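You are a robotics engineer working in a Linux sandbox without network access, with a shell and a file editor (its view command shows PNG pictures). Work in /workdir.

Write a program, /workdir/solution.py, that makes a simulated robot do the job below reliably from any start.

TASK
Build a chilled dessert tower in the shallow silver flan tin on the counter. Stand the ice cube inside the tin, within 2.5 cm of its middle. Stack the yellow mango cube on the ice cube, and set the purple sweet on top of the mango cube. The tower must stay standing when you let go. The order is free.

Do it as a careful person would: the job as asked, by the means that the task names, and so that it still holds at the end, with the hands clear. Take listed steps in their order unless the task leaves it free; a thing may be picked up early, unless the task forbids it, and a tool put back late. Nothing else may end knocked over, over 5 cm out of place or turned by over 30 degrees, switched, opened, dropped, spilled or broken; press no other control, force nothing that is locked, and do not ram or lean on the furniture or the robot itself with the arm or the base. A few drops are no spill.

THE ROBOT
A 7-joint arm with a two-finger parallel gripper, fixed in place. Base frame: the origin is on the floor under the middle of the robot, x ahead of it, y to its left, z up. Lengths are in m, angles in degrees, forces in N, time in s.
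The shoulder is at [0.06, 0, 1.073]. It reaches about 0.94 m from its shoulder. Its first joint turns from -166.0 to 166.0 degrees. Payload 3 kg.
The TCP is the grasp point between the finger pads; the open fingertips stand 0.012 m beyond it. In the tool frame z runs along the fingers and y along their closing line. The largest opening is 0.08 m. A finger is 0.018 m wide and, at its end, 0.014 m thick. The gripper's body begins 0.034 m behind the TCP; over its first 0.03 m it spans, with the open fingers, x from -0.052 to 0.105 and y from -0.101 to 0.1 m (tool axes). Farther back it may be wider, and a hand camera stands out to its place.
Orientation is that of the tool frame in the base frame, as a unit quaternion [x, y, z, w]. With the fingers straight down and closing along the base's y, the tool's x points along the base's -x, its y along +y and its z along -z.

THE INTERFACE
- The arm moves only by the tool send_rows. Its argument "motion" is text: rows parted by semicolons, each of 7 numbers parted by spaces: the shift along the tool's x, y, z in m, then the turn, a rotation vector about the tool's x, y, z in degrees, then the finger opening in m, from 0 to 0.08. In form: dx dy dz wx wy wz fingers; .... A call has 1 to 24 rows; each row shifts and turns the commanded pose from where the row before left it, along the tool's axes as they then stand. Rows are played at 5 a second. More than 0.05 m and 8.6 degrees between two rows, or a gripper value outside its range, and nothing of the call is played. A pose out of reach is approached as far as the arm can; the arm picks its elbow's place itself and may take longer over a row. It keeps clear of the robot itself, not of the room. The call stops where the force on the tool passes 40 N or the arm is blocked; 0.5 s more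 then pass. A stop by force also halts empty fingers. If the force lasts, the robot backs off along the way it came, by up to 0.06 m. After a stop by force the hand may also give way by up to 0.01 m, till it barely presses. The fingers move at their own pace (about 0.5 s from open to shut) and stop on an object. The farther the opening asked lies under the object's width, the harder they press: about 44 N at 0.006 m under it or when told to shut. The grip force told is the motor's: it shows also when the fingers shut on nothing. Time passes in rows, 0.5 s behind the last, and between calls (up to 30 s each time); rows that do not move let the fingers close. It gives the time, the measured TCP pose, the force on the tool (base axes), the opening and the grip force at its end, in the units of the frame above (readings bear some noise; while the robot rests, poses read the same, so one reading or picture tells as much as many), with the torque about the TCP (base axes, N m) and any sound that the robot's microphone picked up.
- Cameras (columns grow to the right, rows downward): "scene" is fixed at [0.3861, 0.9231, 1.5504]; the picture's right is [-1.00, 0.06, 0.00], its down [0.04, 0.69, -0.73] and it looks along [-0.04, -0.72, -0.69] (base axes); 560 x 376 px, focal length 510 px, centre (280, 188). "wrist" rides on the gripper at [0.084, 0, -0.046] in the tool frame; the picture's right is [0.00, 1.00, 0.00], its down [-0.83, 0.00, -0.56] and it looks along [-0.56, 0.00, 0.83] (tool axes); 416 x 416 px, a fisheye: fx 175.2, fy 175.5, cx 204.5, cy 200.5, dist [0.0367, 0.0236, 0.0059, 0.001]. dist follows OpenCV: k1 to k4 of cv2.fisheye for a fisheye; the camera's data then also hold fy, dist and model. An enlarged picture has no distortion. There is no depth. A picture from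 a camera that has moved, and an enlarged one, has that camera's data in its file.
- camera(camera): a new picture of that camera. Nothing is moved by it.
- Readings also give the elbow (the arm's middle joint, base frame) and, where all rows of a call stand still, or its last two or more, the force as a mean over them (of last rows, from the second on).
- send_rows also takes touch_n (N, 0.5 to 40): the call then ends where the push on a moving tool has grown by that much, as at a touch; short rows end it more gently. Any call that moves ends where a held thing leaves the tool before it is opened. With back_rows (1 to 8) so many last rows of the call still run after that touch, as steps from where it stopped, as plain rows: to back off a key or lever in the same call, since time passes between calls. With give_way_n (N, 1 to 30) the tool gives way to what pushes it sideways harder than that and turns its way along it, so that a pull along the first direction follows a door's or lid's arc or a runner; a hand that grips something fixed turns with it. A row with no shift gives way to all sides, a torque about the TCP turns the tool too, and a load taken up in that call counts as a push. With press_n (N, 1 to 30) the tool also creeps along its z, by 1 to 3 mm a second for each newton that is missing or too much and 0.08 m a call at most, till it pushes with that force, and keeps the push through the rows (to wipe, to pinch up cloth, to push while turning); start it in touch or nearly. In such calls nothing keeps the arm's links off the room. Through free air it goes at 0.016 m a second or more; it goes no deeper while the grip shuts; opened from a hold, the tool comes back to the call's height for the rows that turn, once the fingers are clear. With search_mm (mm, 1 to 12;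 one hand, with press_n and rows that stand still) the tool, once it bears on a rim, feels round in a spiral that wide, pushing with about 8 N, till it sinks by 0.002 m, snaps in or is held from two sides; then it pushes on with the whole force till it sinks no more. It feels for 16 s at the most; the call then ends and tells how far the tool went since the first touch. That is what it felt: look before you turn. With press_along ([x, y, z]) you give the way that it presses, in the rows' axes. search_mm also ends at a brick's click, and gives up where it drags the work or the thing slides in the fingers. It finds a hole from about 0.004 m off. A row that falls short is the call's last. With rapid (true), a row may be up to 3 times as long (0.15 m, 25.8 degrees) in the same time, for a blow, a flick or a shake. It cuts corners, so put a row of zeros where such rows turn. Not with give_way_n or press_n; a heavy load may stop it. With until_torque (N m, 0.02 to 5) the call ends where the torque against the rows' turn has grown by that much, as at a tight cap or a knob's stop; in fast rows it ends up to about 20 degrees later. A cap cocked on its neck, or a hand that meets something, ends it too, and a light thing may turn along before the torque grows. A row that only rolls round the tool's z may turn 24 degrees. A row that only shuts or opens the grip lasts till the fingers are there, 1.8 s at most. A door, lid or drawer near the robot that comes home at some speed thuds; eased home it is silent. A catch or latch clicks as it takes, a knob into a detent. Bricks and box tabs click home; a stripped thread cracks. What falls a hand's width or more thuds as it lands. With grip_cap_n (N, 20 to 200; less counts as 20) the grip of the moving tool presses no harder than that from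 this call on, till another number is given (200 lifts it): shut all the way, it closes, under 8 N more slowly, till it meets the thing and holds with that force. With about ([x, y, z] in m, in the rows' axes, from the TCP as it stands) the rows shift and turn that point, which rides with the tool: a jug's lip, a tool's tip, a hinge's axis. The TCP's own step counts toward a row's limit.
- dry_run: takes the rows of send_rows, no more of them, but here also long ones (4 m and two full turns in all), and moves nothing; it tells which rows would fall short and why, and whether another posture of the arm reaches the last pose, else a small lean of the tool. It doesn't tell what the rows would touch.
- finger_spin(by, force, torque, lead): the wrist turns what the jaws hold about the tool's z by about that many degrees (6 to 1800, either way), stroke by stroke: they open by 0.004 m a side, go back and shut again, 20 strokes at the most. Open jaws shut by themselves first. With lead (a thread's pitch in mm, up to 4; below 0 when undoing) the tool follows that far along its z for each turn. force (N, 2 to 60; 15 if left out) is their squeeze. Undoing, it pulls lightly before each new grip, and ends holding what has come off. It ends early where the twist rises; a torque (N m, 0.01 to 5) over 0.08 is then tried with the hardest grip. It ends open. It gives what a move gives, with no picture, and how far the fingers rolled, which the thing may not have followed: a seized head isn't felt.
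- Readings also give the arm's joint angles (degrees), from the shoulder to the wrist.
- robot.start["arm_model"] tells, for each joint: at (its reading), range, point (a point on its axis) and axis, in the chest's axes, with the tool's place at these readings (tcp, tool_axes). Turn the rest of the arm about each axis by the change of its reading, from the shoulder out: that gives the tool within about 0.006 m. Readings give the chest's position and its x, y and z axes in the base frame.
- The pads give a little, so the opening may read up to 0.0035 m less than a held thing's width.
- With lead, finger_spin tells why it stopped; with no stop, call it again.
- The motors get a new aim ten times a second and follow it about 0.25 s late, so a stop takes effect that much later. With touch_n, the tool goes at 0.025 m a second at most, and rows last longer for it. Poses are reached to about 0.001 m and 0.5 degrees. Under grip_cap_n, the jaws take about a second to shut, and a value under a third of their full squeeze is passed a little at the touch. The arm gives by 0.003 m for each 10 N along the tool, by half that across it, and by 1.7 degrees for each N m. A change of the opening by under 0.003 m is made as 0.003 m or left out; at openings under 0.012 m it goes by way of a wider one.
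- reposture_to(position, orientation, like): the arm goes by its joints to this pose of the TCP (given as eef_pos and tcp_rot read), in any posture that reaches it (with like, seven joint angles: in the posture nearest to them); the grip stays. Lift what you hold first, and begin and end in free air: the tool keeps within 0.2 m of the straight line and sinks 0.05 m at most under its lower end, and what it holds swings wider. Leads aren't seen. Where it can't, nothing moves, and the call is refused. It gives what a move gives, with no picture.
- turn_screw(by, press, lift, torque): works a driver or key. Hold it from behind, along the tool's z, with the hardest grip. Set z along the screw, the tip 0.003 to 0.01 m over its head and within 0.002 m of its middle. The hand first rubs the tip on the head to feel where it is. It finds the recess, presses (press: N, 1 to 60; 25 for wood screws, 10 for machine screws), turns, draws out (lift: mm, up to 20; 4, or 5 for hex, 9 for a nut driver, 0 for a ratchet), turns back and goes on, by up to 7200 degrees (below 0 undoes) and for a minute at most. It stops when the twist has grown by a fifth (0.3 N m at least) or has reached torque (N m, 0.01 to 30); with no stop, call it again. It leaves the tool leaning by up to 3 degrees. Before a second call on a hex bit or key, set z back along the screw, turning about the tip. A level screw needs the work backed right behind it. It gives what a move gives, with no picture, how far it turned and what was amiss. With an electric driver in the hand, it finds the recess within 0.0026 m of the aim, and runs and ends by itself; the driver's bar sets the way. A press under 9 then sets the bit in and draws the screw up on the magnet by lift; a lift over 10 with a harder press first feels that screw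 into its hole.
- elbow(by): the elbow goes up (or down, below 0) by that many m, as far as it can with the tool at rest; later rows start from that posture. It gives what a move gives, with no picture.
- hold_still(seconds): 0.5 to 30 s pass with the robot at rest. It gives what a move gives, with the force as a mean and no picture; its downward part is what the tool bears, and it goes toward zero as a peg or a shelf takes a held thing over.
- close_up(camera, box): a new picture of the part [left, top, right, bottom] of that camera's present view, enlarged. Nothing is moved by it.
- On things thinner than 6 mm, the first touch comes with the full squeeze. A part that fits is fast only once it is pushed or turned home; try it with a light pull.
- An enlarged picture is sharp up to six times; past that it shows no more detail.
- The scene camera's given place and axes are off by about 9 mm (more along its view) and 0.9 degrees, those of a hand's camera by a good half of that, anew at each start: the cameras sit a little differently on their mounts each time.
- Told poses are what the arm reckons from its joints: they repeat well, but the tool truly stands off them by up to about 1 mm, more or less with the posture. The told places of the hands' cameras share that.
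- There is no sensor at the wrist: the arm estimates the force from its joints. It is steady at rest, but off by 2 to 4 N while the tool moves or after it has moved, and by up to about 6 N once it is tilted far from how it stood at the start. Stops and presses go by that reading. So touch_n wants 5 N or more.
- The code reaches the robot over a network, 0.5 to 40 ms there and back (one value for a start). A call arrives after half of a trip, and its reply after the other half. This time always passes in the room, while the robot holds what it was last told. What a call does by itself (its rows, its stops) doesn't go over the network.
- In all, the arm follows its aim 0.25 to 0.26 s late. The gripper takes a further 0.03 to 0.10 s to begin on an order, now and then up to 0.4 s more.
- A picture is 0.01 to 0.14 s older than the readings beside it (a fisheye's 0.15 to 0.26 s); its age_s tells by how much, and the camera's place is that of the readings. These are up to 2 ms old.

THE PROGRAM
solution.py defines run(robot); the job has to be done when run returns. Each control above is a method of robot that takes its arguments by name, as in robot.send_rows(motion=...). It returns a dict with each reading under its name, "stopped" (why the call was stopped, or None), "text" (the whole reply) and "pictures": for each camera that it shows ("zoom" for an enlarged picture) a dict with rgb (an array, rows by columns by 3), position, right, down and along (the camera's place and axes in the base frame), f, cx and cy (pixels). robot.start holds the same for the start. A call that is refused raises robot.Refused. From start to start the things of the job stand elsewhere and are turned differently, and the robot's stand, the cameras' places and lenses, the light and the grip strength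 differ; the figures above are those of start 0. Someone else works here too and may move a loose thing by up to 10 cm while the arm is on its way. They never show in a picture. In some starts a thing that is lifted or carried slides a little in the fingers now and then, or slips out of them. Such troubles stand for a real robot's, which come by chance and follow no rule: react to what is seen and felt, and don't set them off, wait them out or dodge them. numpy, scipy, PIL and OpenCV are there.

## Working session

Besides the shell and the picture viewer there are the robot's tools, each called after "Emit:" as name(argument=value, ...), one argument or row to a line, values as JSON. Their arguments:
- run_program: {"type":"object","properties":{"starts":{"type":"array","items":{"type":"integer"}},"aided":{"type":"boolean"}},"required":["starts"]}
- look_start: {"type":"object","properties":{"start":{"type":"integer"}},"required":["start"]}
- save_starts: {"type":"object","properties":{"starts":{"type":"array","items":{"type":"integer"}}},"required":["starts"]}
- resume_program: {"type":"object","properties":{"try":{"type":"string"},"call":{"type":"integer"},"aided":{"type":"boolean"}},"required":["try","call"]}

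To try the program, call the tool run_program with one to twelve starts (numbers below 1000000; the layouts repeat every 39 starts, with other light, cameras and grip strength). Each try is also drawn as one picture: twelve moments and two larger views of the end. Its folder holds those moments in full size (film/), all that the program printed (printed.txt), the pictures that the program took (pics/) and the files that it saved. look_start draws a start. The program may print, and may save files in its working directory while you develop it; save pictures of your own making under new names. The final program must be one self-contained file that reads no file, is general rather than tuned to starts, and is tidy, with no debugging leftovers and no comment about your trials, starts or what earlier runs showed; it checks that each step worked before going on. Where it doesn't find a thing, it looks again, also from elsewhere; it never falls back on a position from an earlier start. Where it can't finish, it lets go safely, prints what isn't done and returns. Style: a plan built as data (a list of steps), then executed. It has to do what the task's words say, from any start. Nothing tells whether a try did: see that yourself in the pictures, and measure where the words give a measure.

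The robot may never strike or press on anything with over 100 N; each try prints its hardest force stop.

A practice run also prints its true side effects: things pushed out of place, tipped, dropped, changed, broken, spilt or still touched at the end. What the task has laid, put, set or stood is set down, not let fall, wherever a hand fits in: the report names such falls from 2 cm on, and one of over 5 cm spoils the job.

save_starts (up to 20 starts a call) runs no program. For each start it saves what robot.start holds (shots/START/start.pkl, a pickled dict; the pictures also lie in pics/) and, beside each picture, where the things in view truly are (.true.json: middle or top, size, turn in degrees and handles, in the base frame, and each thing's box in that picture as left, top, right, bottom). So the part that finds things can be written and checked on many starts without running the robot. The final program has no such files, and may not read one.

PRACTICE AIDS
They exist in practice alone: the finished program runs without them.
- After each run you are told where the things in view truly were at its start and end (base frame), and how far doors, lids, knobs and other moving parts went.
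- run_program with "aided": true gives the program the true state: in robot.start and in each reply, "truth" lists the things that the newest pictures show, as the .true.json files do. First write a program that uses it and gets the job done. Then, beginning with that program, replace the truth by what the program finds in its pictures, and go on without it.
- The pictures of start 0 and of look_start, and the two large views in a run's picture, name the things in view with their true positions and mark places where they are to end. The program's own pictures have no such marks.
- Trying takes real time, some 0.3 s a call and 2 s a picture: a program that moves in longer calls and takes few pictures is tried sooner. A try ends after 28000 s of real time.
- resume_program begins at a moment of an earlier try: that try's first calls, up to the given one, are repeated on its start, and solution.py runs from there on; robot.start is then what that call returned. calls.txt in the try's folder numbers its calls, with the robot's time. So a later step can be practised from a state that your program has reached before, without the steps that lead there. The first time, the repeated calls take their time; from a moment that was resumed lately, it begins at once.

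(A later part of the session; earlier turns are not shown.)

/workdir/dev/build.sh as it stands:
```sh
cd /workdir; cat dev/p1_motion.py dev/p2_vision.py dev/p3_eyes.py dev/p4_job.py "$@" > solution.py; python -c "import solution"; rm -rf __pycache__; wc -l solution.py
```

```bash
cd /workdir; cat dev/p2_vision.py; cat dev/p3_eyes.py
```

```text
# ------------------------------------------------------------------ matching outlines in pictures

# A thing's tint is the smaller of two weighted sums of red, green and blue.
TINTS = {
    "mango": ((0.0, 1.0, -1.0), (3.0, -2.5, -0.5)),
    "sweet": ((0.15, -1.0, 0.85), (3.0, -3.0, 0.0)),
    "lime": ((0.0, 1.0, -1.0), (-2.5, 2.5, 0.0)),
}
BEVELS = {"ice": 0.0042, "mango": 0.0043, "sweet": 0.005, "lime": 0.012}
WRAPPER_END = (0.010, 0.0178, 0.0026)


def tint(name, rgb):
    return np.maximum((rgb @ np.float32(TINTS[name]).T).min(axis=-1), 0)


class Picture:
    """A picture with its camera; `mount` is a shift and a turn that correct the camera's data."""

    def __init__(self, data, mount=np.zeros(6)):
        self.data = data
        self.rgb = data["rgb"].astype(np.float32)
        self.told = np.array(data["position"]), np.column_stack([data["right"], data["down"], data["along"]])
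        self.eye, self.axes = mounted(*self.told, mount)
        self.fields = {}

    def project(self, points):
        data = self.data
        x, y, z = np.moveaxis(((points - self.eye) @ self.axes).astype(np.float32), -1, 0)
        if "dist" in data:
            aside = np.hypot(x, y) + 1e-9
            angle = np.arctan2(aside, z)
            scale = angle * np.polyval([*data["dist"][::-1], 1.0], angle * angle) / aside
        else:
            scale = 1 / np.maximum(z, 1e-3)
        pixels = [x * scale * data["f"] + data["cx"], y * scale * data.get("fy", data["f"]) + data["cy"]]
        return np.stack(pixels, axis=-1).astype(np.float32) - 0.5

    def shows(self, points):
        """Which of the points lie in the picture, short of its margin and of the hand."""
        pixels, limit = self.project(points), np.array(self.rgb.shape[1::-1]) - 8
        rays = unit(points - self.eye) @ self.axes
        clear = (rays[..., 2] > 0.5) & (rays[..., 1] < 0.55 * rays[..., 2]) if "dist" in self.data else rays[..., 2] > 0
        return clear & (pixels > 8).all(axis=-1) & (pixels < limit).all(axis=-1)

    def scale(self, point):
        """Pixels to the metre at this point."""
        across = 0.001 * unit(np.cross(point - self.eye, self.axes[:, :2].T))
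        return float(np.linalg.norm(self.project(point + across) - self.project(point), axis=1).mean()) / 0.001

    def colour(self, point):
        """The name of the thing whose tint prevails around the point, if any."""
        pixels = self.project(grid(point, 0.008, 0.002))
        rgb = cv2.remap(self.rgb, pixels[None], None, cv2.INTER_LINEAR)[0]
        strengths = {name: np.median(tint(name, rgb) / (rgb.max(axis=1) + 20)) for name in TINTS}
        return max(strengths, key=strengths.get) if max(strengths.values()) > 0.35 else None

    def edges(self, name, blur):
        """For a coloured thing, unit gradients of its tint; else edge directions with doubled angles."""
        key = name in TINTS and name, blur
        if key not in self.fields:
            image = tint(name, self.rgb)[..., None] if name in TINTS else self.rgb
            image = cv2.GaussianBlur(image, (0, 0), blur).reshape(image.shape)
            down, right = np.gradient(image * 2.5 * blur, axis=(0, 1))
            strength = np.sqrt((right ** 2 + down ** 2).mean(axis=2))
            peak = cv2.dilate(strength, np.ones((2 * int(2 * blur) + 1,) * 2, np.uint8))
            if name in TINTS:
                field = np.dstack([right, down]) / (peak + 12)[..., None]
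            else:
                field = np.dstack([(right ** 2 - down ** 2).mean(axis=2), (2 * right * down).mean(axis=2)])
                field /= (peak ** 2 + 5 ** 2)[..., None]
            self.fields[key] = field.astype(np.float32)
        return self.fields[key]

    def match(self, name, size, centres, axes, blur):
        """How well the thing's outline lies on edges of the picture (1 at best), for many poses."""
        eyes = np.einsum("nij,ni->nj", axes, self.eye - centres).astype(np.float32)
        points, tangents, weights = outline(name, size, eyes, 2 if len(centres) > 500 else 6)
        back = axes.transpose(0, 2, 1)
        pixels = self.project(centres[:, None] + points @ back)
        run = self.project(centres[:, None] + (points + 0.001 * tangents) @ back) - pixels
        length = np.hypot(run[..., 0], run[..., 1]) + 1e-6
        across, down = -run[..., 1] / length, run[..., 0] / length
        if name not in TINTS:
            across, down = across ** 2 - down ** 2, 2 * across * down
        found = cv2.remap(self.edges(name, blur), pixels, None, cv2.INTER_LINEAR)
        weights = weights * length
        return (weights * (found[..., 0] * across + found[..., 1] * down)).sum(axis=1) / (weights.sum(axis=1) + 1e-9)


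class Views:
    """Pictures of one place from several sides, matched as one; the worst is left out, for things hide each other."""

    def __init__(self, pictures):
        self.pictures = pictures
        self.eye = np.mean([picture.eye for picture in pictures], axis=0)

    def shows(self, points):
        return np.sum([picture.shows(points) for picture in self.pictures], axis=0) > 1

    def scale(self, point):
        return np.mean([picture.scale(point) for picture in self.pictures])

    def match(self, *poses):
        return np.sort([picture.match(*poses) for picture in self.pictures], axis=0)[1:].mean(axis=0)


def mounted(eye, axes, mount):
    return eye + axes @ mount[:3], axes @ Rotation.from_rotvec(mount[3:]).as_matrix()


@cache
def box_edges(size, bevel, middle, count):
    """Samples along a bevelled box's edges: core point, both faces' normals, tangent and length."""
    half, basis = np.array(size) / 2 - bevel, np.eye(3)
    rows = [(middle + (2 * (i + 0.5) / count - 1) * half[k] * basis[k]
             + a * half[k - 2] * basis[k - 2] + b * half[k - 1] * basis[k - 1],
             a * basis[k - 2], b * basis[k - 1], a * b * basis[k], np.full(3, half[k] / count))
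            for k in range(3) for a in (-1, 1) for b in (-1, 1) for i in range(count)]
    return np.array(rows, np.float32).transpose(1, 0, 2)


def box_outline(size, bevel, middle, eyes, count):
    """Points, clockwise tangents and weights along the silhouette of a bevelled box."""
    cores, first, second, tangents, lengths = box_edges(size, bevel, middle, count)
    to_first = eyes @ first.T - (cores * first).sum(axis=1)
    to_second = eyes @ second.T - (cores * second).sum(axis=1)
    share = bevel / (np.hypot(to_first, to_second) + 1e-9)
    points = cores + (share * np.abs(to_second))[..., None] * first + (share * np.abs(to_first))[..., None] * second
    return points, -np.sign(to_first)[..., None] * tangents, (to_first * to_second < 0) * lengths[:, 0]


def sweet_outline(size, eyes, count):
    """The silhouettes of the body and of the wrapper's two flat ends, less the edges where they meet."""
    end = WRAPPER_END if size[1] > size[2] else (WRAPPER_END[0], WRAPPER_END[2], WRAPPER_END[1])
    parts = [box_outline(size, BEVELS["sweet"], (0, 0, 0), eyes, count)]
    parts += [box_outline(end, 0.001, (side * (SWEET_LENGTH - end[0]) / 2, 0, 0), eyes, count // 2) for side in (-1, 1)]
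    points, tangents, weights = (np.concatenate(pieces, axis=1) for pieces in zip(*parts))
    return points, tangents, weights * ((tangents[..., 0] != 0) | (np.abs(points[..., 0]) > size[0] / 2 + 0.003))


def tin_outline(eyes, count):
    """Both edges of the tin's flat rim, and the part of its floor's edge that shows."""
    angles = np.linspace(0, 2 * np.pi, 8 * count, endpoint=False)
    circle = np.column_stack([np.cos(angles), np.sin(angles)])
    rings = np.array([np.insert(circle * half, 2, z - TIN_HEIGHT / 2, axis=1) for half, z in
                      ((TIN_RIM, TIN_HEIGHT), (TIN_MOUTH, TIN_HEIGHT), (TIN_FLOOR, TIN_BASE))])
    tangents = (np.roll(rings, -1, axis=1) - np.roll(rings, 1, axis=1)).reshape(-1, 3) / 0.02
    rays = eyes[:, None] - rings[2]
    exits = rings[2] + rays * (TIN_HEIGHT - TIN_BASE) / rays[..., 2:]
    shows = np.linalg.norm(exits[..., :2] / TIN_MOUTH, axis=-1) < 1
    weights = np.concatenate([np.ones(shows.shape), np.full(shows.shape, 0.5), shows], axis=1)
    return np.broadcast_to(rings.reshape(-1, 3), (*weights.shape, 3)), tangents, weights


def outline(name, size, eyes, count):
    """The thing's outline in its own frame, as seen from each of the eyes."""
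    if name == "tin":
        return tin_outline(eyes, count)
    if name == "sweet":
        return sweet_outline(size, eyes, count)
    return box_outline(size, BEVELS[name], (0, 0, 0), eyes, count)


def blur_for(step, scale):
    """The smoothing, in pixels, that suits a search in steps of this many metres."""
    return max(1.0, 2 ** (np.round(2 * np.log2(0.6 * step * scale)) / 2))


def climb(picture, thing, axes, freedoms, step):
    """Refine a pose along the given freedoms (rows: shift and turn); return centre, axes and score."""
    moves = np.array(list(product((0, -1, 1), repeat=len(freedoms)))) @ np.array(freedoms)
    centre, scale = thing.centre, picture.scale(thing.centre)
    while step > 0.00012:
        turns = Rotation.from_rotvec(step * moves[:, 3:] / (0.4 * thing.size[0])).as_matrix()
        for _ in range(4):
            centres, rotations = centre + step * moves[:, :3], turns @ axes
            scores = picture.match(thing.name, thing.size, centres, rotations, blur_for(step, scale))
            best = scores.argmax()
            centre, axes = centres[best], rotations[best]
            if best == 0:
                break
        step /= 2
    return centre, axes, float(scores[best])


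def settle(picture, thing, step, loose=False):
    """The thing, moved over its level to where it fits the picture; if loose, also along the line of sight."""
    freedoms = [(1, 0, 0, 0, 0, 0), (0, 1, 0, 0, 0, 0), (0, 0, 0, 0, 0, 1)]
    if loose:
        freedoms.append((*(thing.centre - picture.eye) / thing.size[0], 0, 0, 0))
    centre, axes, score = climb(picture, thing, turned(thing.yaw), freedoms, step)
    return replace(thing, centre=centre, yaw=np.degrees(np.arctan2(axes[1, 0], axes[0, 0])), score=score)


def polish(picture, thing, loose=False):
    """The thing at the very best fit in its close neighbourhood."""
    spots = grid(thing.centre, 0.004, 0.0004)
    axes = np.broadcast_to(turned(thing.yaw), (len(spots), 3, 3))
    scores = picture.match(thing.name, thing.size, spots, axes, blur_for(0.0004, picture.scale(thing.centre)))
    return settle(picture, replace(thing, centre=spots[scores.argmax()]), 0.0005, loose)


def grid(middle, reach, step):
    ticks = step * np.arange(-(reach // step), reach // step + 1)
    offsets = np.stack(np.meshgrid(ticks, ticks, [0.0]), axis=-1).reshape(-1, 3)
    return middle + offsets[np.linalg.norm(offsets, axis=1) <= reach]


def search(picture, name, size, spots, step, count, loose=False):
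    """The best separate matches for the thing with its centre near one of the spots, best first."""
    spots = spots[picture.shows(spots)]
    if not len(spots):
        return []
    period = 90 if size[0] == size[1] else 180
    yaws = np.linspace(0, period, int(np.ceil(np.radians(period) * 0.35 * size[0] / step)), endpoint=False)
    blur = blur_for(step, picture.scale(np.median(spots, axis=0)))
    batches = np.array_split(spots, 1 + len(spots) // 4000)
    scores = np.array([np.concatenate([
        picture.match(name, size, batch, np.broadcast_to(turned(yaw), (len(batch), 3, 3)), blur)
        for batch in batches]) for yaw in yaws])
    best, found = scores.max(axis=0), []
    while len(found) < count and best.max() > 0:
        at = best.argmax()
        found.append(settle(picture, Thing(name, spots[at], yaws[scores[:, at].argmax()], size), step / 2, loose))
        best[np.linalg.norm(spots - spots[at], axis=1) < 1.5 * step + 0.15 * size[0]] = 0
    return sorted(found, key=score_of, reverse=True)


def score_of(thing):
    return thing.score


# ------------------------------------------------------------------ keeping track of the things

NAMES = ("tin", "sweet", "mango", "lime", "ice")
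NEEDED = ("tin", "ice", "mango", "sweet")
SURE = {"tin": 0.34, "ice": 0.52, "mango": 0.48, "sweet": 0.36, "lime": 0.42}
MOUNT_DOUBT = np.array([0.004, 0.004, 0.007, 0.007, 0.007, 0.007])


@dataclass(frozen=True)
class Sighting:
    """A thing's centre in the hand camera's frame, with the camera's told pose and the centre's known height."""
    eye: np.ndarray
    axes: np.ndarray
    seen: np.ndarray
    height: float

    def centre(self, mount):
        eye, axes = mounted(self.eye, self.axes, mount)
        return at_level(eye, axes @ self.seen, self.height)


def at_level(eye, ray, height):
    return eye + ray * (height - eye[2]) / ray[2]


def calibrate(tracks):
    """The hand camera's mount that brings together the sightings in each track of one resting thing."""
    index, eyes, axes, seen = (np.array(column) for column in zip(*(
        (number, one.eye, one.axes, one.seen) for number, track in enumerate(tracks) for one in track)))
    centres = np.array([track[0].centre(np.zeros(6)) for track in tracks])
    ranges = np.linalg.norm(seen, axis=1, keepdims=True)

    def misfit(values):
        mount, points = values[:6], centres + np.insert(values[6:].reshape(-1, 2), 2, 0, axis=1)
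        true_eyes, true_axes = mounted(eyes, axes, mount)
        expected = np.einsum("ni,nij->nj", points[index] - true_eyes, true_axes)
        aside = (unit(expected) - unit(seen)) * ranges / 0.0005
        along = (np.linalg.norm(expected, axis=1, keepdims=True) / ranges - 1) / 0.012
        return np.concatenate([aside.ravel(), along.ravel(), mount / MOUNT_DOUBT])

    values = np.zeros(6 + 2 * len(tracks))
    for loss in ("soft_l1", "cauchy"):
        values = least_squares(misfit, values, loss=loss, f_scale=1.5, x_scale=0.001, max_nfev=60).x
    return values[:6]


def within_reach(points):
    """Which of the points lie in the arm's working ring, not behind the robot."""
    radius = np.linalg.norm((points - SHOULDER)[:, :2], axis=1)
    return (radius > 0.28) & (radius < 1.02) & (points[:, 0] - SHOULDER[0] > -0.5 * radius)


def coarse_step(name):
    return 0.008 if name == "tin" else 0.005


class Eyes:
    """Finds the things in pictures and remembers where they rest."""

    def __init__(self, robot):
        self.robot = robot
        self.mount = np.zeros(6)
        self.calibrated = False
        self.things = {}
        self.tracks = []
        self.track_of = {}
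        self.tumbled = set()

    def others(self, name):
        return [thing for thing in self.things.values() if thing.name != name]

    def centres(self, names=NAMES):
        return {name: thing.centre for name, thing in self.things.items() if name in names}

    def covered(self, name, by=NAMES):
        return name != "tin" and name in self.things and any(
            self.things[name].bears(other) for other in self.others(name) if other.name in by)

    def confirmed(self, name):
        return len(self.track_of.get(name, ())) > 1

    def assume(self, thing):
        """Remember a thing at a new place; what stands in the tin goes along with it."""
        old = self.things.get(thing.name)
        if old and thing.name == "tin" and apart(old.centre, thing.centre) > 0.008:
            turn = wrap(thing.yaw - old.yaw, 180)
            for other in self.others("tin"):
                if old.spans(other.centre) and other.foot > old.foot + 0.002:
                    centre = thing.centre + turned(turn) @ (other.centre - old.centre)
                    self.assume(replace(other, centre=centre, yaw=other.yaw + turn))
        self.things[thing.name] = thing
        self.track_of.pop(thing.name, None)

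    def forget(self, name):
        self.things.pop(name, None)
        self.track_of.pop(name, None)

    def lose(self, thing):
        """Take it that the thing has fallen from there, and that anything else may have tumbled with it."""
        self.tumbled.update(NEEDED[1:])
        self.assume(thing.on(COUNTER))

    def hints(self, names):
        """Rough places of those of the named things that the scene camera shows."""
        picture = Picture(self.robot.camera(camera="scene")["pictures"]["scene"])
        found = [thing for name in names for thing in self.candidates(picture, name, SHOULDER, 1.0)[:1]
                 if thing.score > SURE[name] + 0.06 * (name not in TINTS)]
        anchors = list(self.things.values()) or sorted(found, key=lambda thing: thing.name not in TINTS)[:1]
        return {thing.name: thing.centre for thing in found
                if any(apart(thing.centre, anchor.centre) < 0.5 for anchor in anchors)}

    def wide(self):
        return Picture(self.robot.camera(camera="wrist")["pictures"]["wrist"], self.mount)

    def close_up(self, wide, point, reach):
        pixel, half = wide.project(point), max(reach * wide.scale(point), 35)
        if half > 105:
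            return wide
        box = np.clip([pixel - half, pixel + half], 0, wide.rgb.shape[1::-1])
        reply = self.robot.close_up(camera="wrist", box=[int(value) for value in box.ravel()])
        return Picture(reply["pictures"]["zoom"], self.mount)

    def sizes(self, name):
        """The ways in which the thing may stand."""
        if name not in self.tumbled:
            return [self.things[name].size if name in self.things else SIZES[name]]
        return sorted({size for size in permutations(SIZES[name])
                       if size[0] >= size[1] and (name != "sweet" or size[0] == SIZES[name][0])})

    def candidates(self, picture, name, middle, reach):
        """Where the thing may be, on the counter around `middle` or on another thing; best first."""
        step, found = coarse_step(name), []
        for size in self.sizes(name):
            spots = [grid(np.array([*middle[:2], COUNTER]), reach, step)]
            if name in self.tumbled:
                spots += [grid(np.array([*other.centre[:2], other.seat]), 0.012, step) for other in self.others(name)]
            spots = np.concatenate(spots) + size[2] / 2 * UP
            found += search(picture, name, size, spots[within_reach(spots)], step, 5)
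        likely = [thing for thing in found if thing.score > 0.7 * SURE[name]
                  and not (name == "ice" and picture.colour(thing.centre))]
        return sorted(likely, key=score_of, reverse=True)

    def rested(self, fit, eye):
        """The fitted thing, moved along the line of sight onto what it stands on; None if nothing is there."""
        def on(level):
            return replace(fit, centre=at_level(eye, fit.centre - eye, level + fit.size[2] / 2))

        distance = np.linalg.norm(fit.centre - eye)
        under = [other for other in self.others(fit.name) if fit.name != "tin" and other.spans(on(other.seat).centre)
                 and not self.covered(other.name, by=set(NAMES) - {fit.name})]
        levels = [other.seat for other in under]
        if all(other.name != "tin" for other in under):
            levels += [COUNTER, HOB] if self.calibrated and distance < 0.2 else [COUNTER]
        level = min(levels, key=lambda z: abs(z - fit.foot) + 0.003 * (z == HOB))
        return on(level) if abs(level - fit.foot) < (0.05 if self.calibrated else 0.1) * distance else None

    def measure(self, wide, guess):
        """Fit the thing near the guess in an enlarged picture and remember it; tell whether it is there."""
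        name, step = guess.name, coarse_step(guess.name) / 2
        doubt = 0.012 if self.calibrated else 0.025
        picture = self.close_up(wide, guess.centre, (0.07 if name == "tin" else 0.03) + doubt)
        fits = [polish(picture, guess, True)]
        for size, loose in product(self.sizes(name), (False, True)):
            spots = grid(replace(guess, size=size).on(guess.foot).centre, doubt, step)
            fits += [polish(picture, polish(picture, fit, loose), True)
                     for fit in search(picture, name, size, spots, step, 2, loose)[:1]]
        for fit in sorted(fits, key=score_of, reverse=True):
            thing = self.rested(fit, picture.eye)
            if thing and fit.score > SURE[name] and not (name == "ice" and picture.colour(fit.centre)):
                self.note(thing, Sighting(*picture.told, (fit.centre - picture.eye) @ picture.axes, thing.centre[2]))
                return True
        return False

    def make_out(self, views, name):
        """Seek a thing that lies anyhow in or on the tin; remember it as upright about its most level axis."""
        tin = self.things["tin"]
        spots = np.concatenate([grid(tin.centre + rise * UP, 0.07, 0.005) for rise in np.arange(-0.008, 0.045, 0.005)])
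        fits = [(*climb(views, fit, turned(fit.yaw), np.eye(6), 0.004), fit.size)
                for size in self.sizes(name) for fit in search(views, name, size, spots, 0.005, 2, True)]
        centre, axes, score, size = max(fits, key=lambda fit: fit[2])
        colours = [picture.colour(centre) for picture in views.pictures]
        if score < 0.6 * SURE[name] or (name if name in TINTS else None) not in colours:
            self.forget(name)
            return
        level = min((1, 2) if name == "sweet" else (0, 1, 2), key=lambda k: abs(axes[2, k]))
        first, last = sorted({0, 1, 2} - {level}, key=lambda k: 0 if name == "sweet" else abs(axes[2, k]))
        yaw = np.degrees(np.arctan2(axes[1, level], axes[0, level])) - 90
        self.assume(Thing(name, centre, yaw, (size[first], size[level], size[last]), score))

    def note(self, thing, sighting):
        old, track = self.things.get(thing.name), self.track_of.get(thing.name)
        limit = 0.006 if self.calibrated else 0.035
        if not track or apart(old.centre, thing.centre) > limit or abs(old.centre[2] - thing.centre[2]) > 0.001:
            track = []
            self.tracks.append(track)
        track.append(sighting)
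        self.assume(thing)
        self.track_of[thing.name] = track

    def locate(self, wide, name):
        """Seek the thing where it was last known, then all over the picture; tell whether it was found."""
        last = self.things.get(name)
        if last and wide.shows(last.centre) and self.measure(wide, last):
            return True
        return any(self.measure(wide, guess) for guess in self.candidates(wide, name, wide.eye, 0.45)[:3])

    def glance(self, wide, names):
        """Notice whether any of the named things on the counter has been moved."""
        for old in [self.things[name] for name in names if name in self.things]:
            if old.foot < COUNTER + 0.002 and wide.shows(old.centre):
                for new in self.candidates(wide, old.name, old.centre, 0.13)[:1]:
                    if new.score > SURE[old.name] + 0.1 and apart(new.centre, old.centre) > 0.006:
                        self.assume(new)

    def look(self, names, also=()):
        """Measure the named things from where the hand is, and glance at others; return the names found."""
        wide = self.wide()
        self.glance(wide, also)
        found = {name for name in names if not self.covered(name) and self.locate(wide, name)}
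        if found:
            self.mount = calibrate(self.tracks)
            for name, track in self.track_of.items():
                self.things[name] = replace(self.things[name], centre=track[-1].centre(self.mount))
        return found
```

```bash
cd /workdir; ls runs | grep 027; cat dev/p8_inject.py dev/p9_debug.py dev/inj.sh dev/calls.py dev/pick.py; for s in 16 24 17 22; do echo "== $s"; cat runs/027_start$s/printed.txt | head -60; done
```

```text
027_start1
027_start11
027_start14
027_start15
027_start16
027_start17
027_start18
027_start22
027_start24
027_start36
027_start37
027_start9


# ---- dev only: fault injection
_KINDS=KINDS
_run0=run
def run(robot):
    rng=np.random.default_rng([int(abs(v)*1e4) for v in robot.start['eef_pos']]+[SEED])
    todo=[(str(rng.choice(_KINDS)),str(n)) for n in rng.permutation(['ice','mango','sweet'])[:COUNT]]
    print('inject',todo)
    def due(kind,name):
        if (kind,name) in todo: todo.remove((kind,name)); _dbg('INJECT',kind,name); return True
    def drop(arm):
        arm.robot.send_rows(motion="0 0 0 0 0 0 0.06;0 0 0 0 0 0 0.06"); arm.grip(0.0); raise Trouble('a move was stopped (injected drop)')
    def off(lo,hi): return rng.uniform(lo,hi)*direction(rng.uniform(0,360))
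    carry,approach,bring,set_down,take=Cook.carry,Cook.approach,Cook.bring,Cook.set_down,Cook.take
    def c(s,goal):
        n=s.grasp.thing.name
        if due('drop_mid',n):
            f=rng.uniform(0,.9); here=s.arm.pose; g=goal.unwound()
            carry(s,Pose(here.point+f*(g.point-here.point),here.heading+f*(g.heading-here.heading),g.lean)); drop(s.arm)
        carry(s,goal)
        if due('drop_near',n): drop(s.arm)
    def a(s,name,support):
        if due('shift',name): s.things[name]=replace(s.things[name],centre=s.things[name].centre+off(.05,.1),yaw=rng.uniform(0,180)); s.eyes.track_of.pop(name,None)
        return approach(s,name,support)
    def b(s,support):
        if due('shift_tin',s.grasp.thing.name): t=s.things['tin']; s.eyes.assume(replace(t,centre=t.centre+off(.05,.1),yaw=t.yaw+rng.uniform(-30,30)))
        return bring(s,support)
    def d(s,place):
        n=s.grasp.thing.name
        if due('drop_top',n): carry(s,place.shifted(off(.005,.035))); drop(s.arm)
        if due('place_off',n): place=place.shifted(off(.007,.025))
        set_down(s,place)
    def t(s,g,**k):
        if due('late',g.thing.name):
            g=g.following(replace(g.thing,centre=g.thing.centre+off(.008,.04)))
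        take(s,g,**k)
    Cook.carry,Cook.approach,Cook.bring,Cook.set_down,Cook.take=c,a,b,d,t
    _run0(robot)


# ---- dev only
import pickle as _pk, time as _tm, traceback as _tb
_NM={'ice cube':'ice','frozen mango chunk':'mango','milk sweet':'sweet','flan mould':'tin','calamansi':'lime'}
class _Rec:
    def __init__(s,robot): s.r=robot; s.start=robot.start; s.log=[]; s.Refused=robot.Refused; s.truth={}; s.t=0
    def __getattr__(s,n):
        def f(**kw):
            r=getattr(s.r,n)(**kw); s.log.append((n,_TAG[0],kw,r)); s.t=r.get('t',s.t)
            if r.get('stopped') and 'as much as was asked' not in r['stopped'] or 'out of reach' in r['text']: _dbg('   stop:',r['stopped'],r['text'].split('out of reach')[1:])
            for t in r.get('truth',[]) if r.get('pictures') else []:
                if t['name'] in _NM: s.truth[_NM[t['name']]]=t
            return r
        return f
_TAG=['']; _F=[None]; _R=[None]
def _dbg(*a): print('%6.1f #%d'%(_R[0].t,len(_R[0].log)),*a,file=_F[0],flush=True)
def _fmt(t):
    s=f'{t.name} {np.round(t.centre*1000,1)} yaw {t.yaw:.0f} s{t.score:.2f}'+('' if t.size==SIZES[t.name] else f' size {t.size}')
    tr=_R[0].truth.get(t.name)
    return s+(f" ERR {np.round(1000*(t.centre-tr['centre']),1)}" if tr else '')
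def _wrap(cls,n,after=None):
    f=getattr(cls,n)
    def g(self,*a,**k):
        if cls is Cook: _TAG[0]=n+' '+' '.join(x for x in a if isinstance(x,str)); _dbg(_TAG[0])
        r=f(self,*a,**k)
        if after: after(self,r,*a)
        return r
    setattr(cls,n,g)
for _n in('get_ready','survey','inspect','withdraw','set_down','bring','peer','lay_back','drag'): _wrap(Cook,_n)
_wrap(Cook,'approach',lambda s,r,*a:_dbg('  grasp',np.round(r.pose.point*1000),'rel %.0f lean %.0f'%(r.pose.heading-bearing(r.pose.point),r.pose.lean),r.width,r.opening))
_wrap(Cook,'take',lambda s,r,*a:_dbg('  width',s.arm.width,'lead %.1f'%(1000*s.grasp.lead),'off',np.round(1000*(s.grasp.pose.point-a[0].pose.point),1)))
_wrap(Arm,'feel',lambda s,r,*a:_dbg('  feel',r,np.round(1000*(s.point-a[0].point),1),s.reading['wrist_force']))
_wrap(Eyes,'rested',lambda s,r,*a:(r is None or a[0].score<SURE[a[0].name]) and _dbg('     rej',_fmt(a[0]),r is None))
_wrap(Eyes,'measure',lambda s,r,*a:_dbg('   measure',_fmt(s.things[a[1].name]) if r else 'FAILED '+_fmt(a[1])))
_wrap(Eyes,'look',lambda s,r,*a:_dbg('  look',sorted(r),np.round(s.mount[:3]*1000,1),np.round(np.degrees(s.mount[3:]),2),*([_fmt(s.things[n]) for n in r] if len(r)==1 else [])))
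_wrap(Eyes,'hints',lambda s,r,*a:_dbg('  hints',{k:np.round(v[:2],2).tolist() for k,v in r.items()}))
_wrap(Eyes,'make_out',lambda s,r,*a:_dbg('  make_out',a[1] in s.things and _fmt(s.things[a[1]]),_R[0].truth.get(a[1])))
_wrap(Cook,'ways_out',lambda s,r,*a:_dbg('  ways',[(g.thing.name,float(round(g.room*1000,1)),round(g.lead*1000),round(g.pose.heading),g.pose.lean) for g in r]))
_run=run
def run(robot):
    _R[0]=_Rec(robot); _F[0]=open('dbg.txt','w')
    try: _run(_R[0])
    finally:
        print('t',_R[0].t,'calls',len(_R[0].log))
        _pk.dump((robot.start,_R[0].log),open('log.pkl','wb'))
# usage: inj.sh "kinds" count seed
cd /workdir; sed "s/_KINDS=KINDS/_KINDS='$1'.split()/; s/\[:COUNT\]/[:$2]/; s/+\[SEED\]/+[$3]/" dev/p8_inject.py > /tmp/p8.py; sh dev/build.sh /tmp/p8.py dev/p9_debug.py
import sys,pickle,numpy as np
st,log=pickle.load(open(sys.argv[1]+'/log.pkl','rb'))
t0,t1=float(sys.argv[2]),float(sys.argv[3])
for n,tag,kw,r in log:
    if n=='send_rows' and t0<=r['t']<=t1:
        rows=np.array([[float(v) for v in x.split()] for x in kw['motion'].split(';')])
        print(r['t'],tag,len(rows),np.round(rows[:,:6].sum(0),3),r['eef_pos'],r['joint angles'],r['wrist_force'],r['gripper_width'],r['stopped'],[l for l in r['text'].split('\n') if not l.startswith(('t:','eef','tcp','wrist','grip','finger','joint','elbow','chest','stopped'))])
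import sys,pickle,cv2,numpy as np,re,glob
# usage: pick.py kind regex runs...
kind,pat=sys.argv[1:3]; ims=[]
for d in sys.argv[3:]:
  st,log=pickle.load(open(d+'/log.pkl','rb'))
  for n,tag,kw,r in log:
    for c,p in r.get('pictures',{}).items():
        if c==kind and re.search(pat,tag):
            i=p['rgb'][:,:,::-1]; k=320/max(i.shape); i=cv2.resize(i,None,fx=k,fy=k,interpolation=cv2.INTER_AREA)
            o=np.zeros((320,320,3),np.uint8); o[:i.shape[0],:i.shape[1]]=i
            cv2.putText(o,d.split('start')[-1]+' '+tag,(3,15),0,.5,(0,255,0),1); ims.append(o)
ims=ims[:25]+[ims[0]*0]*4
cv2.imwrite('dev/a.png',np.vstack([np.hstack(ims[r*5:r*5+5]) for r in range(len(ims)//5)]))
== 16
inject [('drop_near', 'ice'), ('drop_near', 'sweet')]
Trouble: a move was stopped (injected drop).
Trouble: a move was stopped (injected drop).
Trouble: something is in the way of the ice.
Trouble: the fingers do not get down around the sweet.
Trouble: the sweet is no longer in view.
Trouble: the sweet is no longer in view.
Trouble: the sweet is no longer in view.
Trouble: the sweet is no longer in view.
Not done: setting the sweet on the mango
t 1739.5 calls 1028
== 24
inject [('late', 'sweet'), ('shift_tin', 'mango')]
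Trouble: the sweet does not stand well on the mango.
Trouble: something is in the way of the ice.
Trouble: the fingers do not get down around the sweet.
Trouble: something is in the way of the ice.
Trouble: something is in the way of the ice.
Trouble: something is in the way of the ice.
Trouble: something is in the way of the ice.
Trouble: something is in the way of the ice.
Not done: setting the ice on the tin; setting the mango on the ice; setting the sweet on the mango
t 4233.4 calls 2323
== 17
inject [('late', 'mango'), ('drop_near', 'sweet')]
Trouble: the fingers do not get down around the mango.
Trouble: a move was stopped (injected drop).
Trouble: the sweet is no longer in view.
Trouble: the sweet is no longer in view.
Trouble: the sweet is no longer in view.
Trouble: the sweet is no longer in view.
Trouble: the sweet is no longer in view.
Trouble: the sweet is no longer in view.
Not done: setting the sweet on the mango
t 395.7 calls 271
== 22
inject [('late', 'sweet'), ('late', 'ice')]
Trouble: the fingers do not get down around the ice.
Trouble: the sweet does not stand well on the mango.
Trouble: the sweet is no longer in view.
Trouble: the sweet is no longer in view.
Trouble: the sweet is no longer in view.
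Trouble: the sweet is no longer in view.
Trouble: the sweet is no longer in view.
Trouble: the sweet is nowhere to be seen.
Not done: setting the sweet on the mango
t 1746.4 calls 1062
```

```bash
cd /workdir; grep -v "rej\|measure" runs/027_start16/dbg.txt | cut -c1-260 | sed -n 1,190p
```

```text
   0.0 #0 get_ready 
   2.6 #1 survey 
   2.6 #2   hints {'ice': [0.48, 0.63], 'mango': [0.6, 0.32], 'sweet': [0.56, 0.22]}
  13.9 #9   look ['ice', 'lime', 'mango', 'sweet', 'tin'] [-0.  -1.   5.4] [-0.12  0.01  0.  ]
  24.2 #17   look ['ice', 'lime', 'mango', 'sweet', 'tin'] [-1.3 -1.9  6.3] [ 0.06 -0.14 -0.07]
  29.6 #24   look ['ice', 'lime', 'mango', 'sweet', 'tin'] [-1.9 -3.   6.7] [-0.07 -0.08  0.02]
  29.6 #24 approach ice tin
  34.6 #27   look ['ice'] [-1.9 -3.   7.1] [-0.05 -0.07  0.  ] ice [486.  612.6 913. ] yaw 38 s0.91 ERR [-1.   0.6  0. ]
  37.1 #31   look ['ice'] [-1.9 -3.1  7.3] [-0.05 -0.09  0.01] ice [486.1 612.6 913. ] yaw 37 s0.90 ERR [-0.9  0.6  0. ]
  37.1 #31   grasp [486. 613. 921.] rel -108 lean 0 0.03 0.041999999999999996
  37.1 #31 take 
  41.8 #34   feel False [-0.4  1.  -0.2] [-0.1, -1.2, -0.2]
  43.0 #35   width 0.0292 lead 1.2 off [-0.4  1.1 -0.2]
  43.0 #35 bring tin
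  48.2 #37 INJECT drop_near ice
  50.7 #39 withdraw 
  55.8 #42 get_ready 
  61.3 #43 survey 
  61.3 #44   hints {}
  64.5 #53   look ['ice', 'lime', 'mango', 'sweet', 'tin'] [-1.9 -3.1  7.2] [-0.05 -0.09 -0.01]
  71.8 #58   look ['ice'] [-1.8 -3.1  7.3] [-0.06 -0.09 -0.01] ice [322.9 413.6 915. ] yaw 47 s0.90 size (0.03, 0.026, 0.03) ERR [-1.1  1.6  0. ]
  76.7 #61   look ['ice'] [-1.8 -3.1  7.3] [-0.05 -0.09 -0.01] ice [322.7 413.4 915. ] yaw 48 s0.89 size (0.03, 0.026, 0.03) ERR [-1.3  1.4  0. ]
  76.7 #61 approach ice tin
  81.5 #65   look ['ice'] [-1.8 -3.1  7.4] [-0.05 -0.09 -0.02] ice [323.  413.4 915. ] yaw 48 s0.92 size (0.03, 0.026, 0.03) ERR [-1.   1.4  0. ]
  83.1 #68   look ['ice'] [-1.8 -3.   7.4] [-0.04 -0.09 -0.04] ice [323.2 413.1 915. ] yaw 48 s0.90 size (0.03, 0.026, 0.03) ERR [-0.8  1.1  0. ]
  83.1 #68   grasp [323. 413. 921.] rel -100 lean 0 0.03 0.041999999999999996
  83.1 #68 take 
  87.2 #70   feel False [-0.8 -0.4  0.2] [0.1, -0.7, -1.0]
  88.4 #71   width 0.0293 lead 0.4 off [-0.8 -0.3  0.3]
  88.4 #71 bring tin
  92.5 #74   look ['tin'] [-1.9 -3.   7.3] [-0.04 -0.07 -0.03] tin [474.5 384.9 918. ] yaw 84 s0.54 ERR [-0.5 -0.1  0. ]
  92.5 #74 set_down 
  97.6 #77   feel False [ 0.7 -0.3 -0.3] [-0.4, -0.4, 0.4]
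 101.6 #78   feel True [ 0.8 -0.3  9. ] [-0.1, -0.1, 1.1]
 106.7 #83   look ['ice'] [-1.9 -3.   7.4] [-0.04 -0.07 -0.03] ice [474.9 385.  919. ] yaw 83 s0.89 size (0.03, 0.026, 0.03) ERR [-1.1 -0.   0. ]
 106.7 #83 approach mango ice
 110.5 #87   look ['mango'] [-1.9 -3.   7.4] [-0.04 -0.07 -0.03] mango [607.8 318.2 910. ] yaw 165 s0.70 ERR [-1.2  0.2  0. ]
 113.5 #91   look ['mango'] [-2.  -3.1  7.4] [-0.04 -0.07 -0.01] mango [607.5 318.2 910. ] yaw 165 s0.69 ERR [-1.5  0.2  0. ]
 113.5 #91   grasp [608. 318. 916.] rel -45 lean 0 0.024 0.036000000000000004
 113.5 #91 take 
 117.6 #93   feel False [0.6 0.  0.9] [0.6, -0.4, 0.0]
 118.7 #94   width 0.022 lead -0.5 off [0.6 0.  0.8]
 118.7 #94 bring ice
 123.5 #98   look ['ice'] [-2.  -3.1  7.5] [-0.04 -0.07 -0.01] ice [475.1 385.1 919. ] yaw 83 s0.84 size (0.03, 0.026, 0.03) ERR [-0.9  0.1  0. ]
 123.5 #98 set_down 
 127.6 #101   feel False [ 0.7 -0.1  0. ] [-0.4, -0.8, -1.0]
 131.3 #102   feel True [ 0.8 -0.2 11.1] [0.7, -1.9, 0.2]
 136.7 #108   look ['mango'] [-2.  -3.1  7.4] [-0.04 -0.07 -0.01] mango [475.8 385.1 944. ] yaw 174 s0.75 ERR [-1.2  0.1  0. ]
 136.7 #108 approach sweet mango
 142.2 #112   look ['sweet'] [-2.  -3.1  7.4] [-0.05 -0.07 -0.03] sweet [569.  214.2 906.5] yaw 70 s0.64 ERR [-1.   0.2  0.5]
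 144.8 #116   look ['sweet'] [-1.9 -3.1  7.4] [-0.06 -0.07 -0.04] sweet [569.  214.2 906.5] yaw 70 s0.65 ERR [-1.   0.2  0.5]
 144.8 #116   grasp [569. 214. 914.] rel -133 lean 0 0.02 0.032
 144.8 #116 take 
 148.4 #118   feel False [-0.1 -0.3 -0.5] [0.2, -0.4, 0.1]
 149.5 #119   width 0.0191 lead -0.3 off [-0.1 -0.3 -0.6]
 149.5 #119 bring mango
 153.7 #120 INJECT drop_near sweet
 156.2 #122 withdraw 
 160.1 #124 get_ready 
 163.6 #125 survey 
 163.6 #126   hints {}
 168.1 #133   look ['lime', 'mango', 'tin'] [-1.9 -3.2  7.3] [-0.07 -0.09 -0.04]
 176.6 #137   look [] [-1.9 -3.2  7.3] [-0.07 -0.09 -0.04]
 185.1 #143   look [] [-1.9 -3.2  7.3] [-0.07 -0.09 -0.04]
 185.1 #144   hints {}
 204.1 #149   look [] [-1.9 -3.2  7.3] [-0.07 -0.09 -0.04]
 210.6 #152   look [] [-1.9 -3.2  7.3] [-0.07 -0.09 -0.04]
 218.8 #156   look [] [-1.9 -3.2  7.3] [-0.07 -0.09 -0.04]
 230.1 #164   look [] [-1.9 -3.2  7.3] [-0.07 -0.09 -0.04]
 238.5 #170   look [] [-1.9 -3.2  7.3] [-0.07 -0.09 -0.04]
 248.6 #174   look [] [-1.9 -3.2  7.3] [-0.07 -0.09 -0.04]
 258.9 #180   look [] [-1.9 -3.2  7.3] [-0.07 -0.09 -0.04]
 267.8 #182   look [] [-1.9 -3.2  7.3] [-0.07 -0.09 -0.04]
 275.2 #184   look [] [-1.9 -3.2  7.3] [-0.07 -0.09 -0.04]
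 287.0 #187   look [] [-1.9 -3.2  7.3] [-0.07 -0.09 -0.04]
 295.2 #191   look [] [-1.9 -3.2  7.3] [-0.07 -0.09 -0.04]
 303.5 #194   look [] [-1.9 -3.2  7.3] [-0.07 -0.09 -0.04]
 314.6 #202   look [] [-1.9 -3.2  7.3] [-0.07 -0.09 -0.04]
 323.3 #205   look [] [-1.9 -3.2  7.3] [-0.07 -0.09 -0.04]
 331.9 #209   look [] [-1.9 -3.2  7.3] [-0.07 -0.09 -0.04]
 331.9 #209 peer 
 357.3 #228   make_out sweet [504.4 410.2 920.6] yaw -198 s0.31 ERR [12.4  2.2 -0.4] {'name': 'milk sweet', 'centre': [0.492, 0.408, 0.921], 'size': [0.034, 0.02, 0.013], 'yaw': -9.0, 'tilt': 90, 'foot_top_z': [0.904, 0.938]}
 357.3 #228   make_out mango [476.2 379.9 943.7] yaw -80 s0.74 size (0.024, 0.028, 0.02) ERR [-0.8  0.9 -0.3] {'name': 'frozen mango chunk', 'centre': [0.477, 0.379, 0.944], 'size': [0.028, 0.024, 0.02], 'yaw': 10.0, 'tilt': 0, 'foot_top_z': [0.934, 0.954]}
 357.3 #228 ways_out 
 357.3 #228   ways [('mango', 9.4, 0, 10, 0), ('sweet', -13.4, 8, -18, 23)]
 357.3 #228 lay_back 
 375.6 #229 take 
 379.4 #231   feel False [-0.3  0.1  0.1] [0.4, 0.0, -1.4]
 380.5 #232   width 0.022 lead 0.3 off [-0.3  0.1 -0. ]
 380.5 #232 withdraw 
 390.9 #236   feel True [ 0.  -0.7  2.7] [0.8, -1.0, -0.2]
 400.5 #243 peer 
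 420.4 #260   make_out sweet [497.8 409.5 911.8] yaw 22 s0.41 ERR [ 5.8  1.5 -9.2] {'name': 'milk sweet', 'centre': [0.492, 0.408, 0.921], 'size': [0.034, 0.02, 0.013], 'yaw': 95.0, 'tilt': 90, 'foot_top_z': [0.904, 0.938]}
 420.4 #260   make_out ice [475.3 385.2 919. ] yaw -5 s0.83 size (0.026, 0.03, 0.03) ERR [-0.7  0.2  0. ] {'name': 'ice cube', 'centre': [0.476, 0.385, 0.919], 'size': [0.03, 0.03, 0.026], 'yaw': -95.0, 'tilt': 90, 'foot_top_z': [0.904, 0.934]}
 420.4 #260 ways_out 
 420.4 #260   ways [('ice', 3.5, 0, -95, 8), ('sweet', -3.9, 8, 22, 0)]
 420.4 #260 lay_back 
 434.0 #261 take 
 439.8 #264   feel False [-0.8  0.1 -0.1] [0.3, -0.6, -0.9]
 441.0 #265   width 0.0252 lead 0.0 off [-0.7  0.1 -0.1]
 441.0 #265 withdraw 
 452.5 #269   feel True [-0.8  0.3  6.1] [0.5, -0.5, 0.0]
 463.1 #277 peer 
 484.7 #297   make_out sweet [490.7 408.7 925.4] yaw 41 s0.53 ERR [-1.3  0.7  4.4] {'name': 'milk sweet', 'centre': [0.492, 0.408, 0.921], 'size': [0.034, 0.02, 0.013], 'yaw': 86.0, 'tilt': 90, 'foot_top_z': [0.904, 0.938]}
 484.7 #297 ways_out 
 484.7 #297   ways [('sweet', 1.9, -8, -139, 8)]
 484.7 #297 lay_back 
 499.2 #300 take 
 504.8 #303   feel False [ 0.3 -1.1 -0.4] [0.6, -1.4, -0.7]
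 506.0 #304   width 0.0194 lead -8.4 off [ 0.3 -1.  -0.7]
 506.0 #304 withdraw 
 513.1 #307   feel True [ 0.5  0.  37.6] [-0.1, -0.5, 1.0]
 522.1 #314 survey 
 522.1 #315   hints {}
 526.7 #325   look ['lime', 'mango', 'sweet', 'tin'] [-2.1 -3.   7.4] [-0.04 -0.06 -0.02]
 534.0 #334   look ['ice', 'mango', 'tin'] [-2.1 -3.1  7.4] [-0.05 -0.06 -0.02]
 542.8 #341   look ['ice'] [-2.1 -3.1  7.4] [-0.05 -0.06 -0.02] ice [485.2 614.  915. ] yaw 128 s0.91 size (0.03, 0.026, 0.03) ERR [-0.8  1.   0. ]
 542.8 #342   hints {}
 559.6 #349   look [] [-2.1 -3.1  7.4] [-0.05 -0.06 -0.02]
 567.4 #352   look [] [-2.1 -3.1  7.4] [-0.05 -0.06 -0.02]
 575.7 #356   look [] [-2.1 -3.1  7.4] [-0.05 -0.06 -0.02]
 585.1 #360   look ['sweet'] [-2.1 -3.   7.4] [-0.04 -0.06 -0.02] sweet [600.4 198.3 906.5] yaw 136 s0.44 ERR [ 29.4 -27.7 -14.5]
 590.1 #364   look ['sweet'] [-2.1 -3.   7.4] [-0.04 -0.06 -0.02] sweet [591.7 213.5 906.5] yaw 147 s0.48 ERR [ 20.7 -12.5 -14.5]
 594.3 #366   look [] [-2.1 -3.   7.4] [-0.04 -0.06 -0.02]
 602.4 #369   look [] [-2.1 -3.   7.4] [-0.04 -0.06 -0.02]
 608.0 #371   look [] [-2.1 -3.   7.4] [-0.04 -0.06 -0.02]
 613.9 #373   look [] [-2.1 -3.   7.4] [-0.04 -0.06 -0.02]
 624.9 #380   look [] [-2.1 -3.   7.4] [-0.04 -0.06 -0.02]
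 632.2 #384   look [] [-2.1 -3.   7.4] [-0.04 -0.06 -0.02]
 639.3 #388   look [] [-2.1 -3.   7.4] [-0.04 -0.06 -0.02]
 647.9 #393   look [] [-2.1 -3.   7.4] [-0.04 -0.06 -0.02]
 655.0 #400   look [] [-2.1 -3.   7.4] [-0.04 -0.06 -0.02]
 662.1 #403   look [] [-2.1 -3.   7.4] [-0.04 -0.06 -0.02]
 662.1 #403 approach ice tin
 670.2 #407   look ['ice'] [-2.1 -3.1  7.4] [-0.05 -0.06 -0.01] ice [485.2 614.2 915. ] yaw 127 s0.91 size (0.03, 0.026, 0.03) ERR [-0.8  1.2  0. ]
 672.9 #411   look ['ice'] [-2.1 -3.1  7.4] [-0.04 -0.07 -0.01] ice [485.5 614.1 915. ] yaw 127 s0.89 size (0.03, 0.026, 0.03) ERR [-0.5  1.1  0. ]
 672.9 #411   grasp [485. 614. 921.] rel -108 lean 0 0.026 0.038
 672.9 #411 take 
 676.9 #413   feel False [ 0.6  0.1 -1. ] [0.3, -0.1, -0.2]
 678.1 #414   width 0.0256 lead -0.3 off [ 0.6  0.1 -1. ]
 678.1 #414 bring tin
 685.2 #418   look ['tin'] [-2.1 -3.   7.4] [-0.04 -0.06 -0.01] tin [557. 249. 918.] yaw 89 s0.47 ERR [-1. -0.  0.]
 685.2 #418 set_down 
 689.2 #420   feel True [ 0.1  0.7 13.4] [1.4, 0.1, -0.3]
 689.2 #420 withdraw 
 700.6 #423   feel True [0.4 0.5 3. ] [1.0, -0.4, -0.8]
 709.5 #429 get_ready 
 713.6 #430 survey 
 713.6 #431   hints {'sweet': [0.56, 0.22]}
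 724.8 #442   look ['lime', 'mango', 'sweet', 'tin'] [-2.1 -3.   7.3] [-0.05 -0.07 -0.01]
 735.0 #449   look ['ice'] [-2.1 -3.   7.3] [-0.05 -0.07 -0.01] ice [486.3 614.9 915. ] yaw 128 s0.90 size (0.03, 0.026, 0.03) ERR [-0.7  0.9  0. ]
 745.4 #456   look ['ice'] [-2.1 -3.   7.3] [-0.04 -0.07 -0.  ] ice [485.5 615.5 915. ] yaw 128 s0.91 size (0.03, 0.026, 0.03) ERR [-1.5  1.5  0. ]
 745.4 #457   hints {}
 762.1 #464   look [] [-2.1 -3.   7.3] [-0.04 -0.07 -0.  ]
 770.8 #471   look [] [-2.1 -3.   7.3] [-0.04 -0.07 -0.  ]
 779.7 #474   look [] [-2.1 -3.   7.3] [-0.04 -0.07 -0.  ]
 788.9 #478   look ['sweet'] [-2.1 -3.   7.4] [-0.03 -0.06 -0.  ] sweet [599.6 199.3 906.5] yaw 136 s0.48 ERR [ 28.6 -26.7 -14.5]
 794.2 #482   look ['sweet'] [-2.1 -3.   7.3] [-0.03 -0.07 -0.01] sweet [587.3 216.2 910.5] yaw 147 s0.47 ERR [ 16.3  -9.8 -10.5]
 798.8 #484   look [] [-2.1 -3.   7.3] [-0.03 -0.07 -0.01]
 808.5 #487   look [] [-2.1 -3.   7.3] [-0.03 -0.07 -0.01]
 815.6 #490   look [] [-2.1 -3.   7.3] [-0.03 -0.07 -0.01]
 823.0 #492   look [] [-2.1 -3.   7.3] [-0.03 -0.07 -0.01]
 835.2 #499   look [] [-2.1 -3.   7.3] [-0.03 -0.07 -0.01]
 843.3 #505   look [] [-2.1 -3.   7.3] [-0.03 -0.07 -0.01]
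 852.3 #508   look [] [-2.1 -3.   7.3] [-0.03 -0.07 -0.01]
 861.9 #514   look [] [-2.1 -3.   7.3] [-0.03 -0.07 -0.01]
 871.2 #517   look [] [-2.1 -3.   7.3] [-0.03 -0.07 -0.01]
 878.7 #520   look [] [-2.1 -3.   7.3] [-0.03 -0.07 -0.01]
 878.7 #520 peer 
 903.0 #539   make_out sweet [571.4 224.5 919.8] yaw -71 s0.43 ERR [ 0.4 -1.5 -1.2] {'name': 'milk sweet', 'centre': [0.571, 0.226, 0.921], 'size': [0.034, 0.02, 0.013], 'yaw': -62.0, 'tilt': 90, 'foot_top_z': [0.904, 0.938]}
 903.0 #539 ways_out 
 903.0 #539   ways [('sweet', -7.2, -8, -251, 8)]
 903.0 #539 drag 
 920.1 #541   feel True [ 0.5 -0.1 26.5] [0.8, -1.1, 0.9]
 920.1 #541 withdraw 
 924.5 #543 peer 
 945.5 #561   make_out sweet [571.8 225.3 922. ] yaw -64 s0.48 ERR [ 0.8 -0.7  1. ] {'name': 'milk sweet', 'centre': [0.571, 0.226, 0.921], 'size': [0.034, 0.02, 0.013], 'yaw': -62.0, 'tilt': 90, 'foot_top_z': [0.904, 0.938]}
 945.5 #561 ways_out 
 945.5 #561   ways [('sweet', -4.5, -8, -244, 8)]
 945.5 #561 drag 
 966.1 #565   feel True [ 0.2 -0.1 26.4] [-0.2, -0.8, -0.4]
 969.7 #566 withdraw 
 974.9 #569 peer 
 990.4 #586   make_out sweet [555.4 246.6 925.5] yaw -148 s0.40 size (0.034, 0.013, 0.02) ERR [-2.6 -3.4  4.5] {'name': 'milk sweet', 'centre': [0.558, 0.25, 0.921], 'size': [0.034, 0.02, 0.013], 'yaw': 158.0, 'tilt': 90, 'foot_top_z': [0.904, 0.938]}
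 990.4 #586 ways_out 
 990.4 #586   ways [('sweet', 8.2, 0, 32, 8)]
 990.4 #586 lay_back 
 999.1 #587 take 
1004.0 #589   feel False [ 0.4  0.3 -0.3] [-0.1, -1.3, -0.1]
1005.1 #590   width 0.0124 lead -0.5 off [ 0.4  0.4 -0.2]
```

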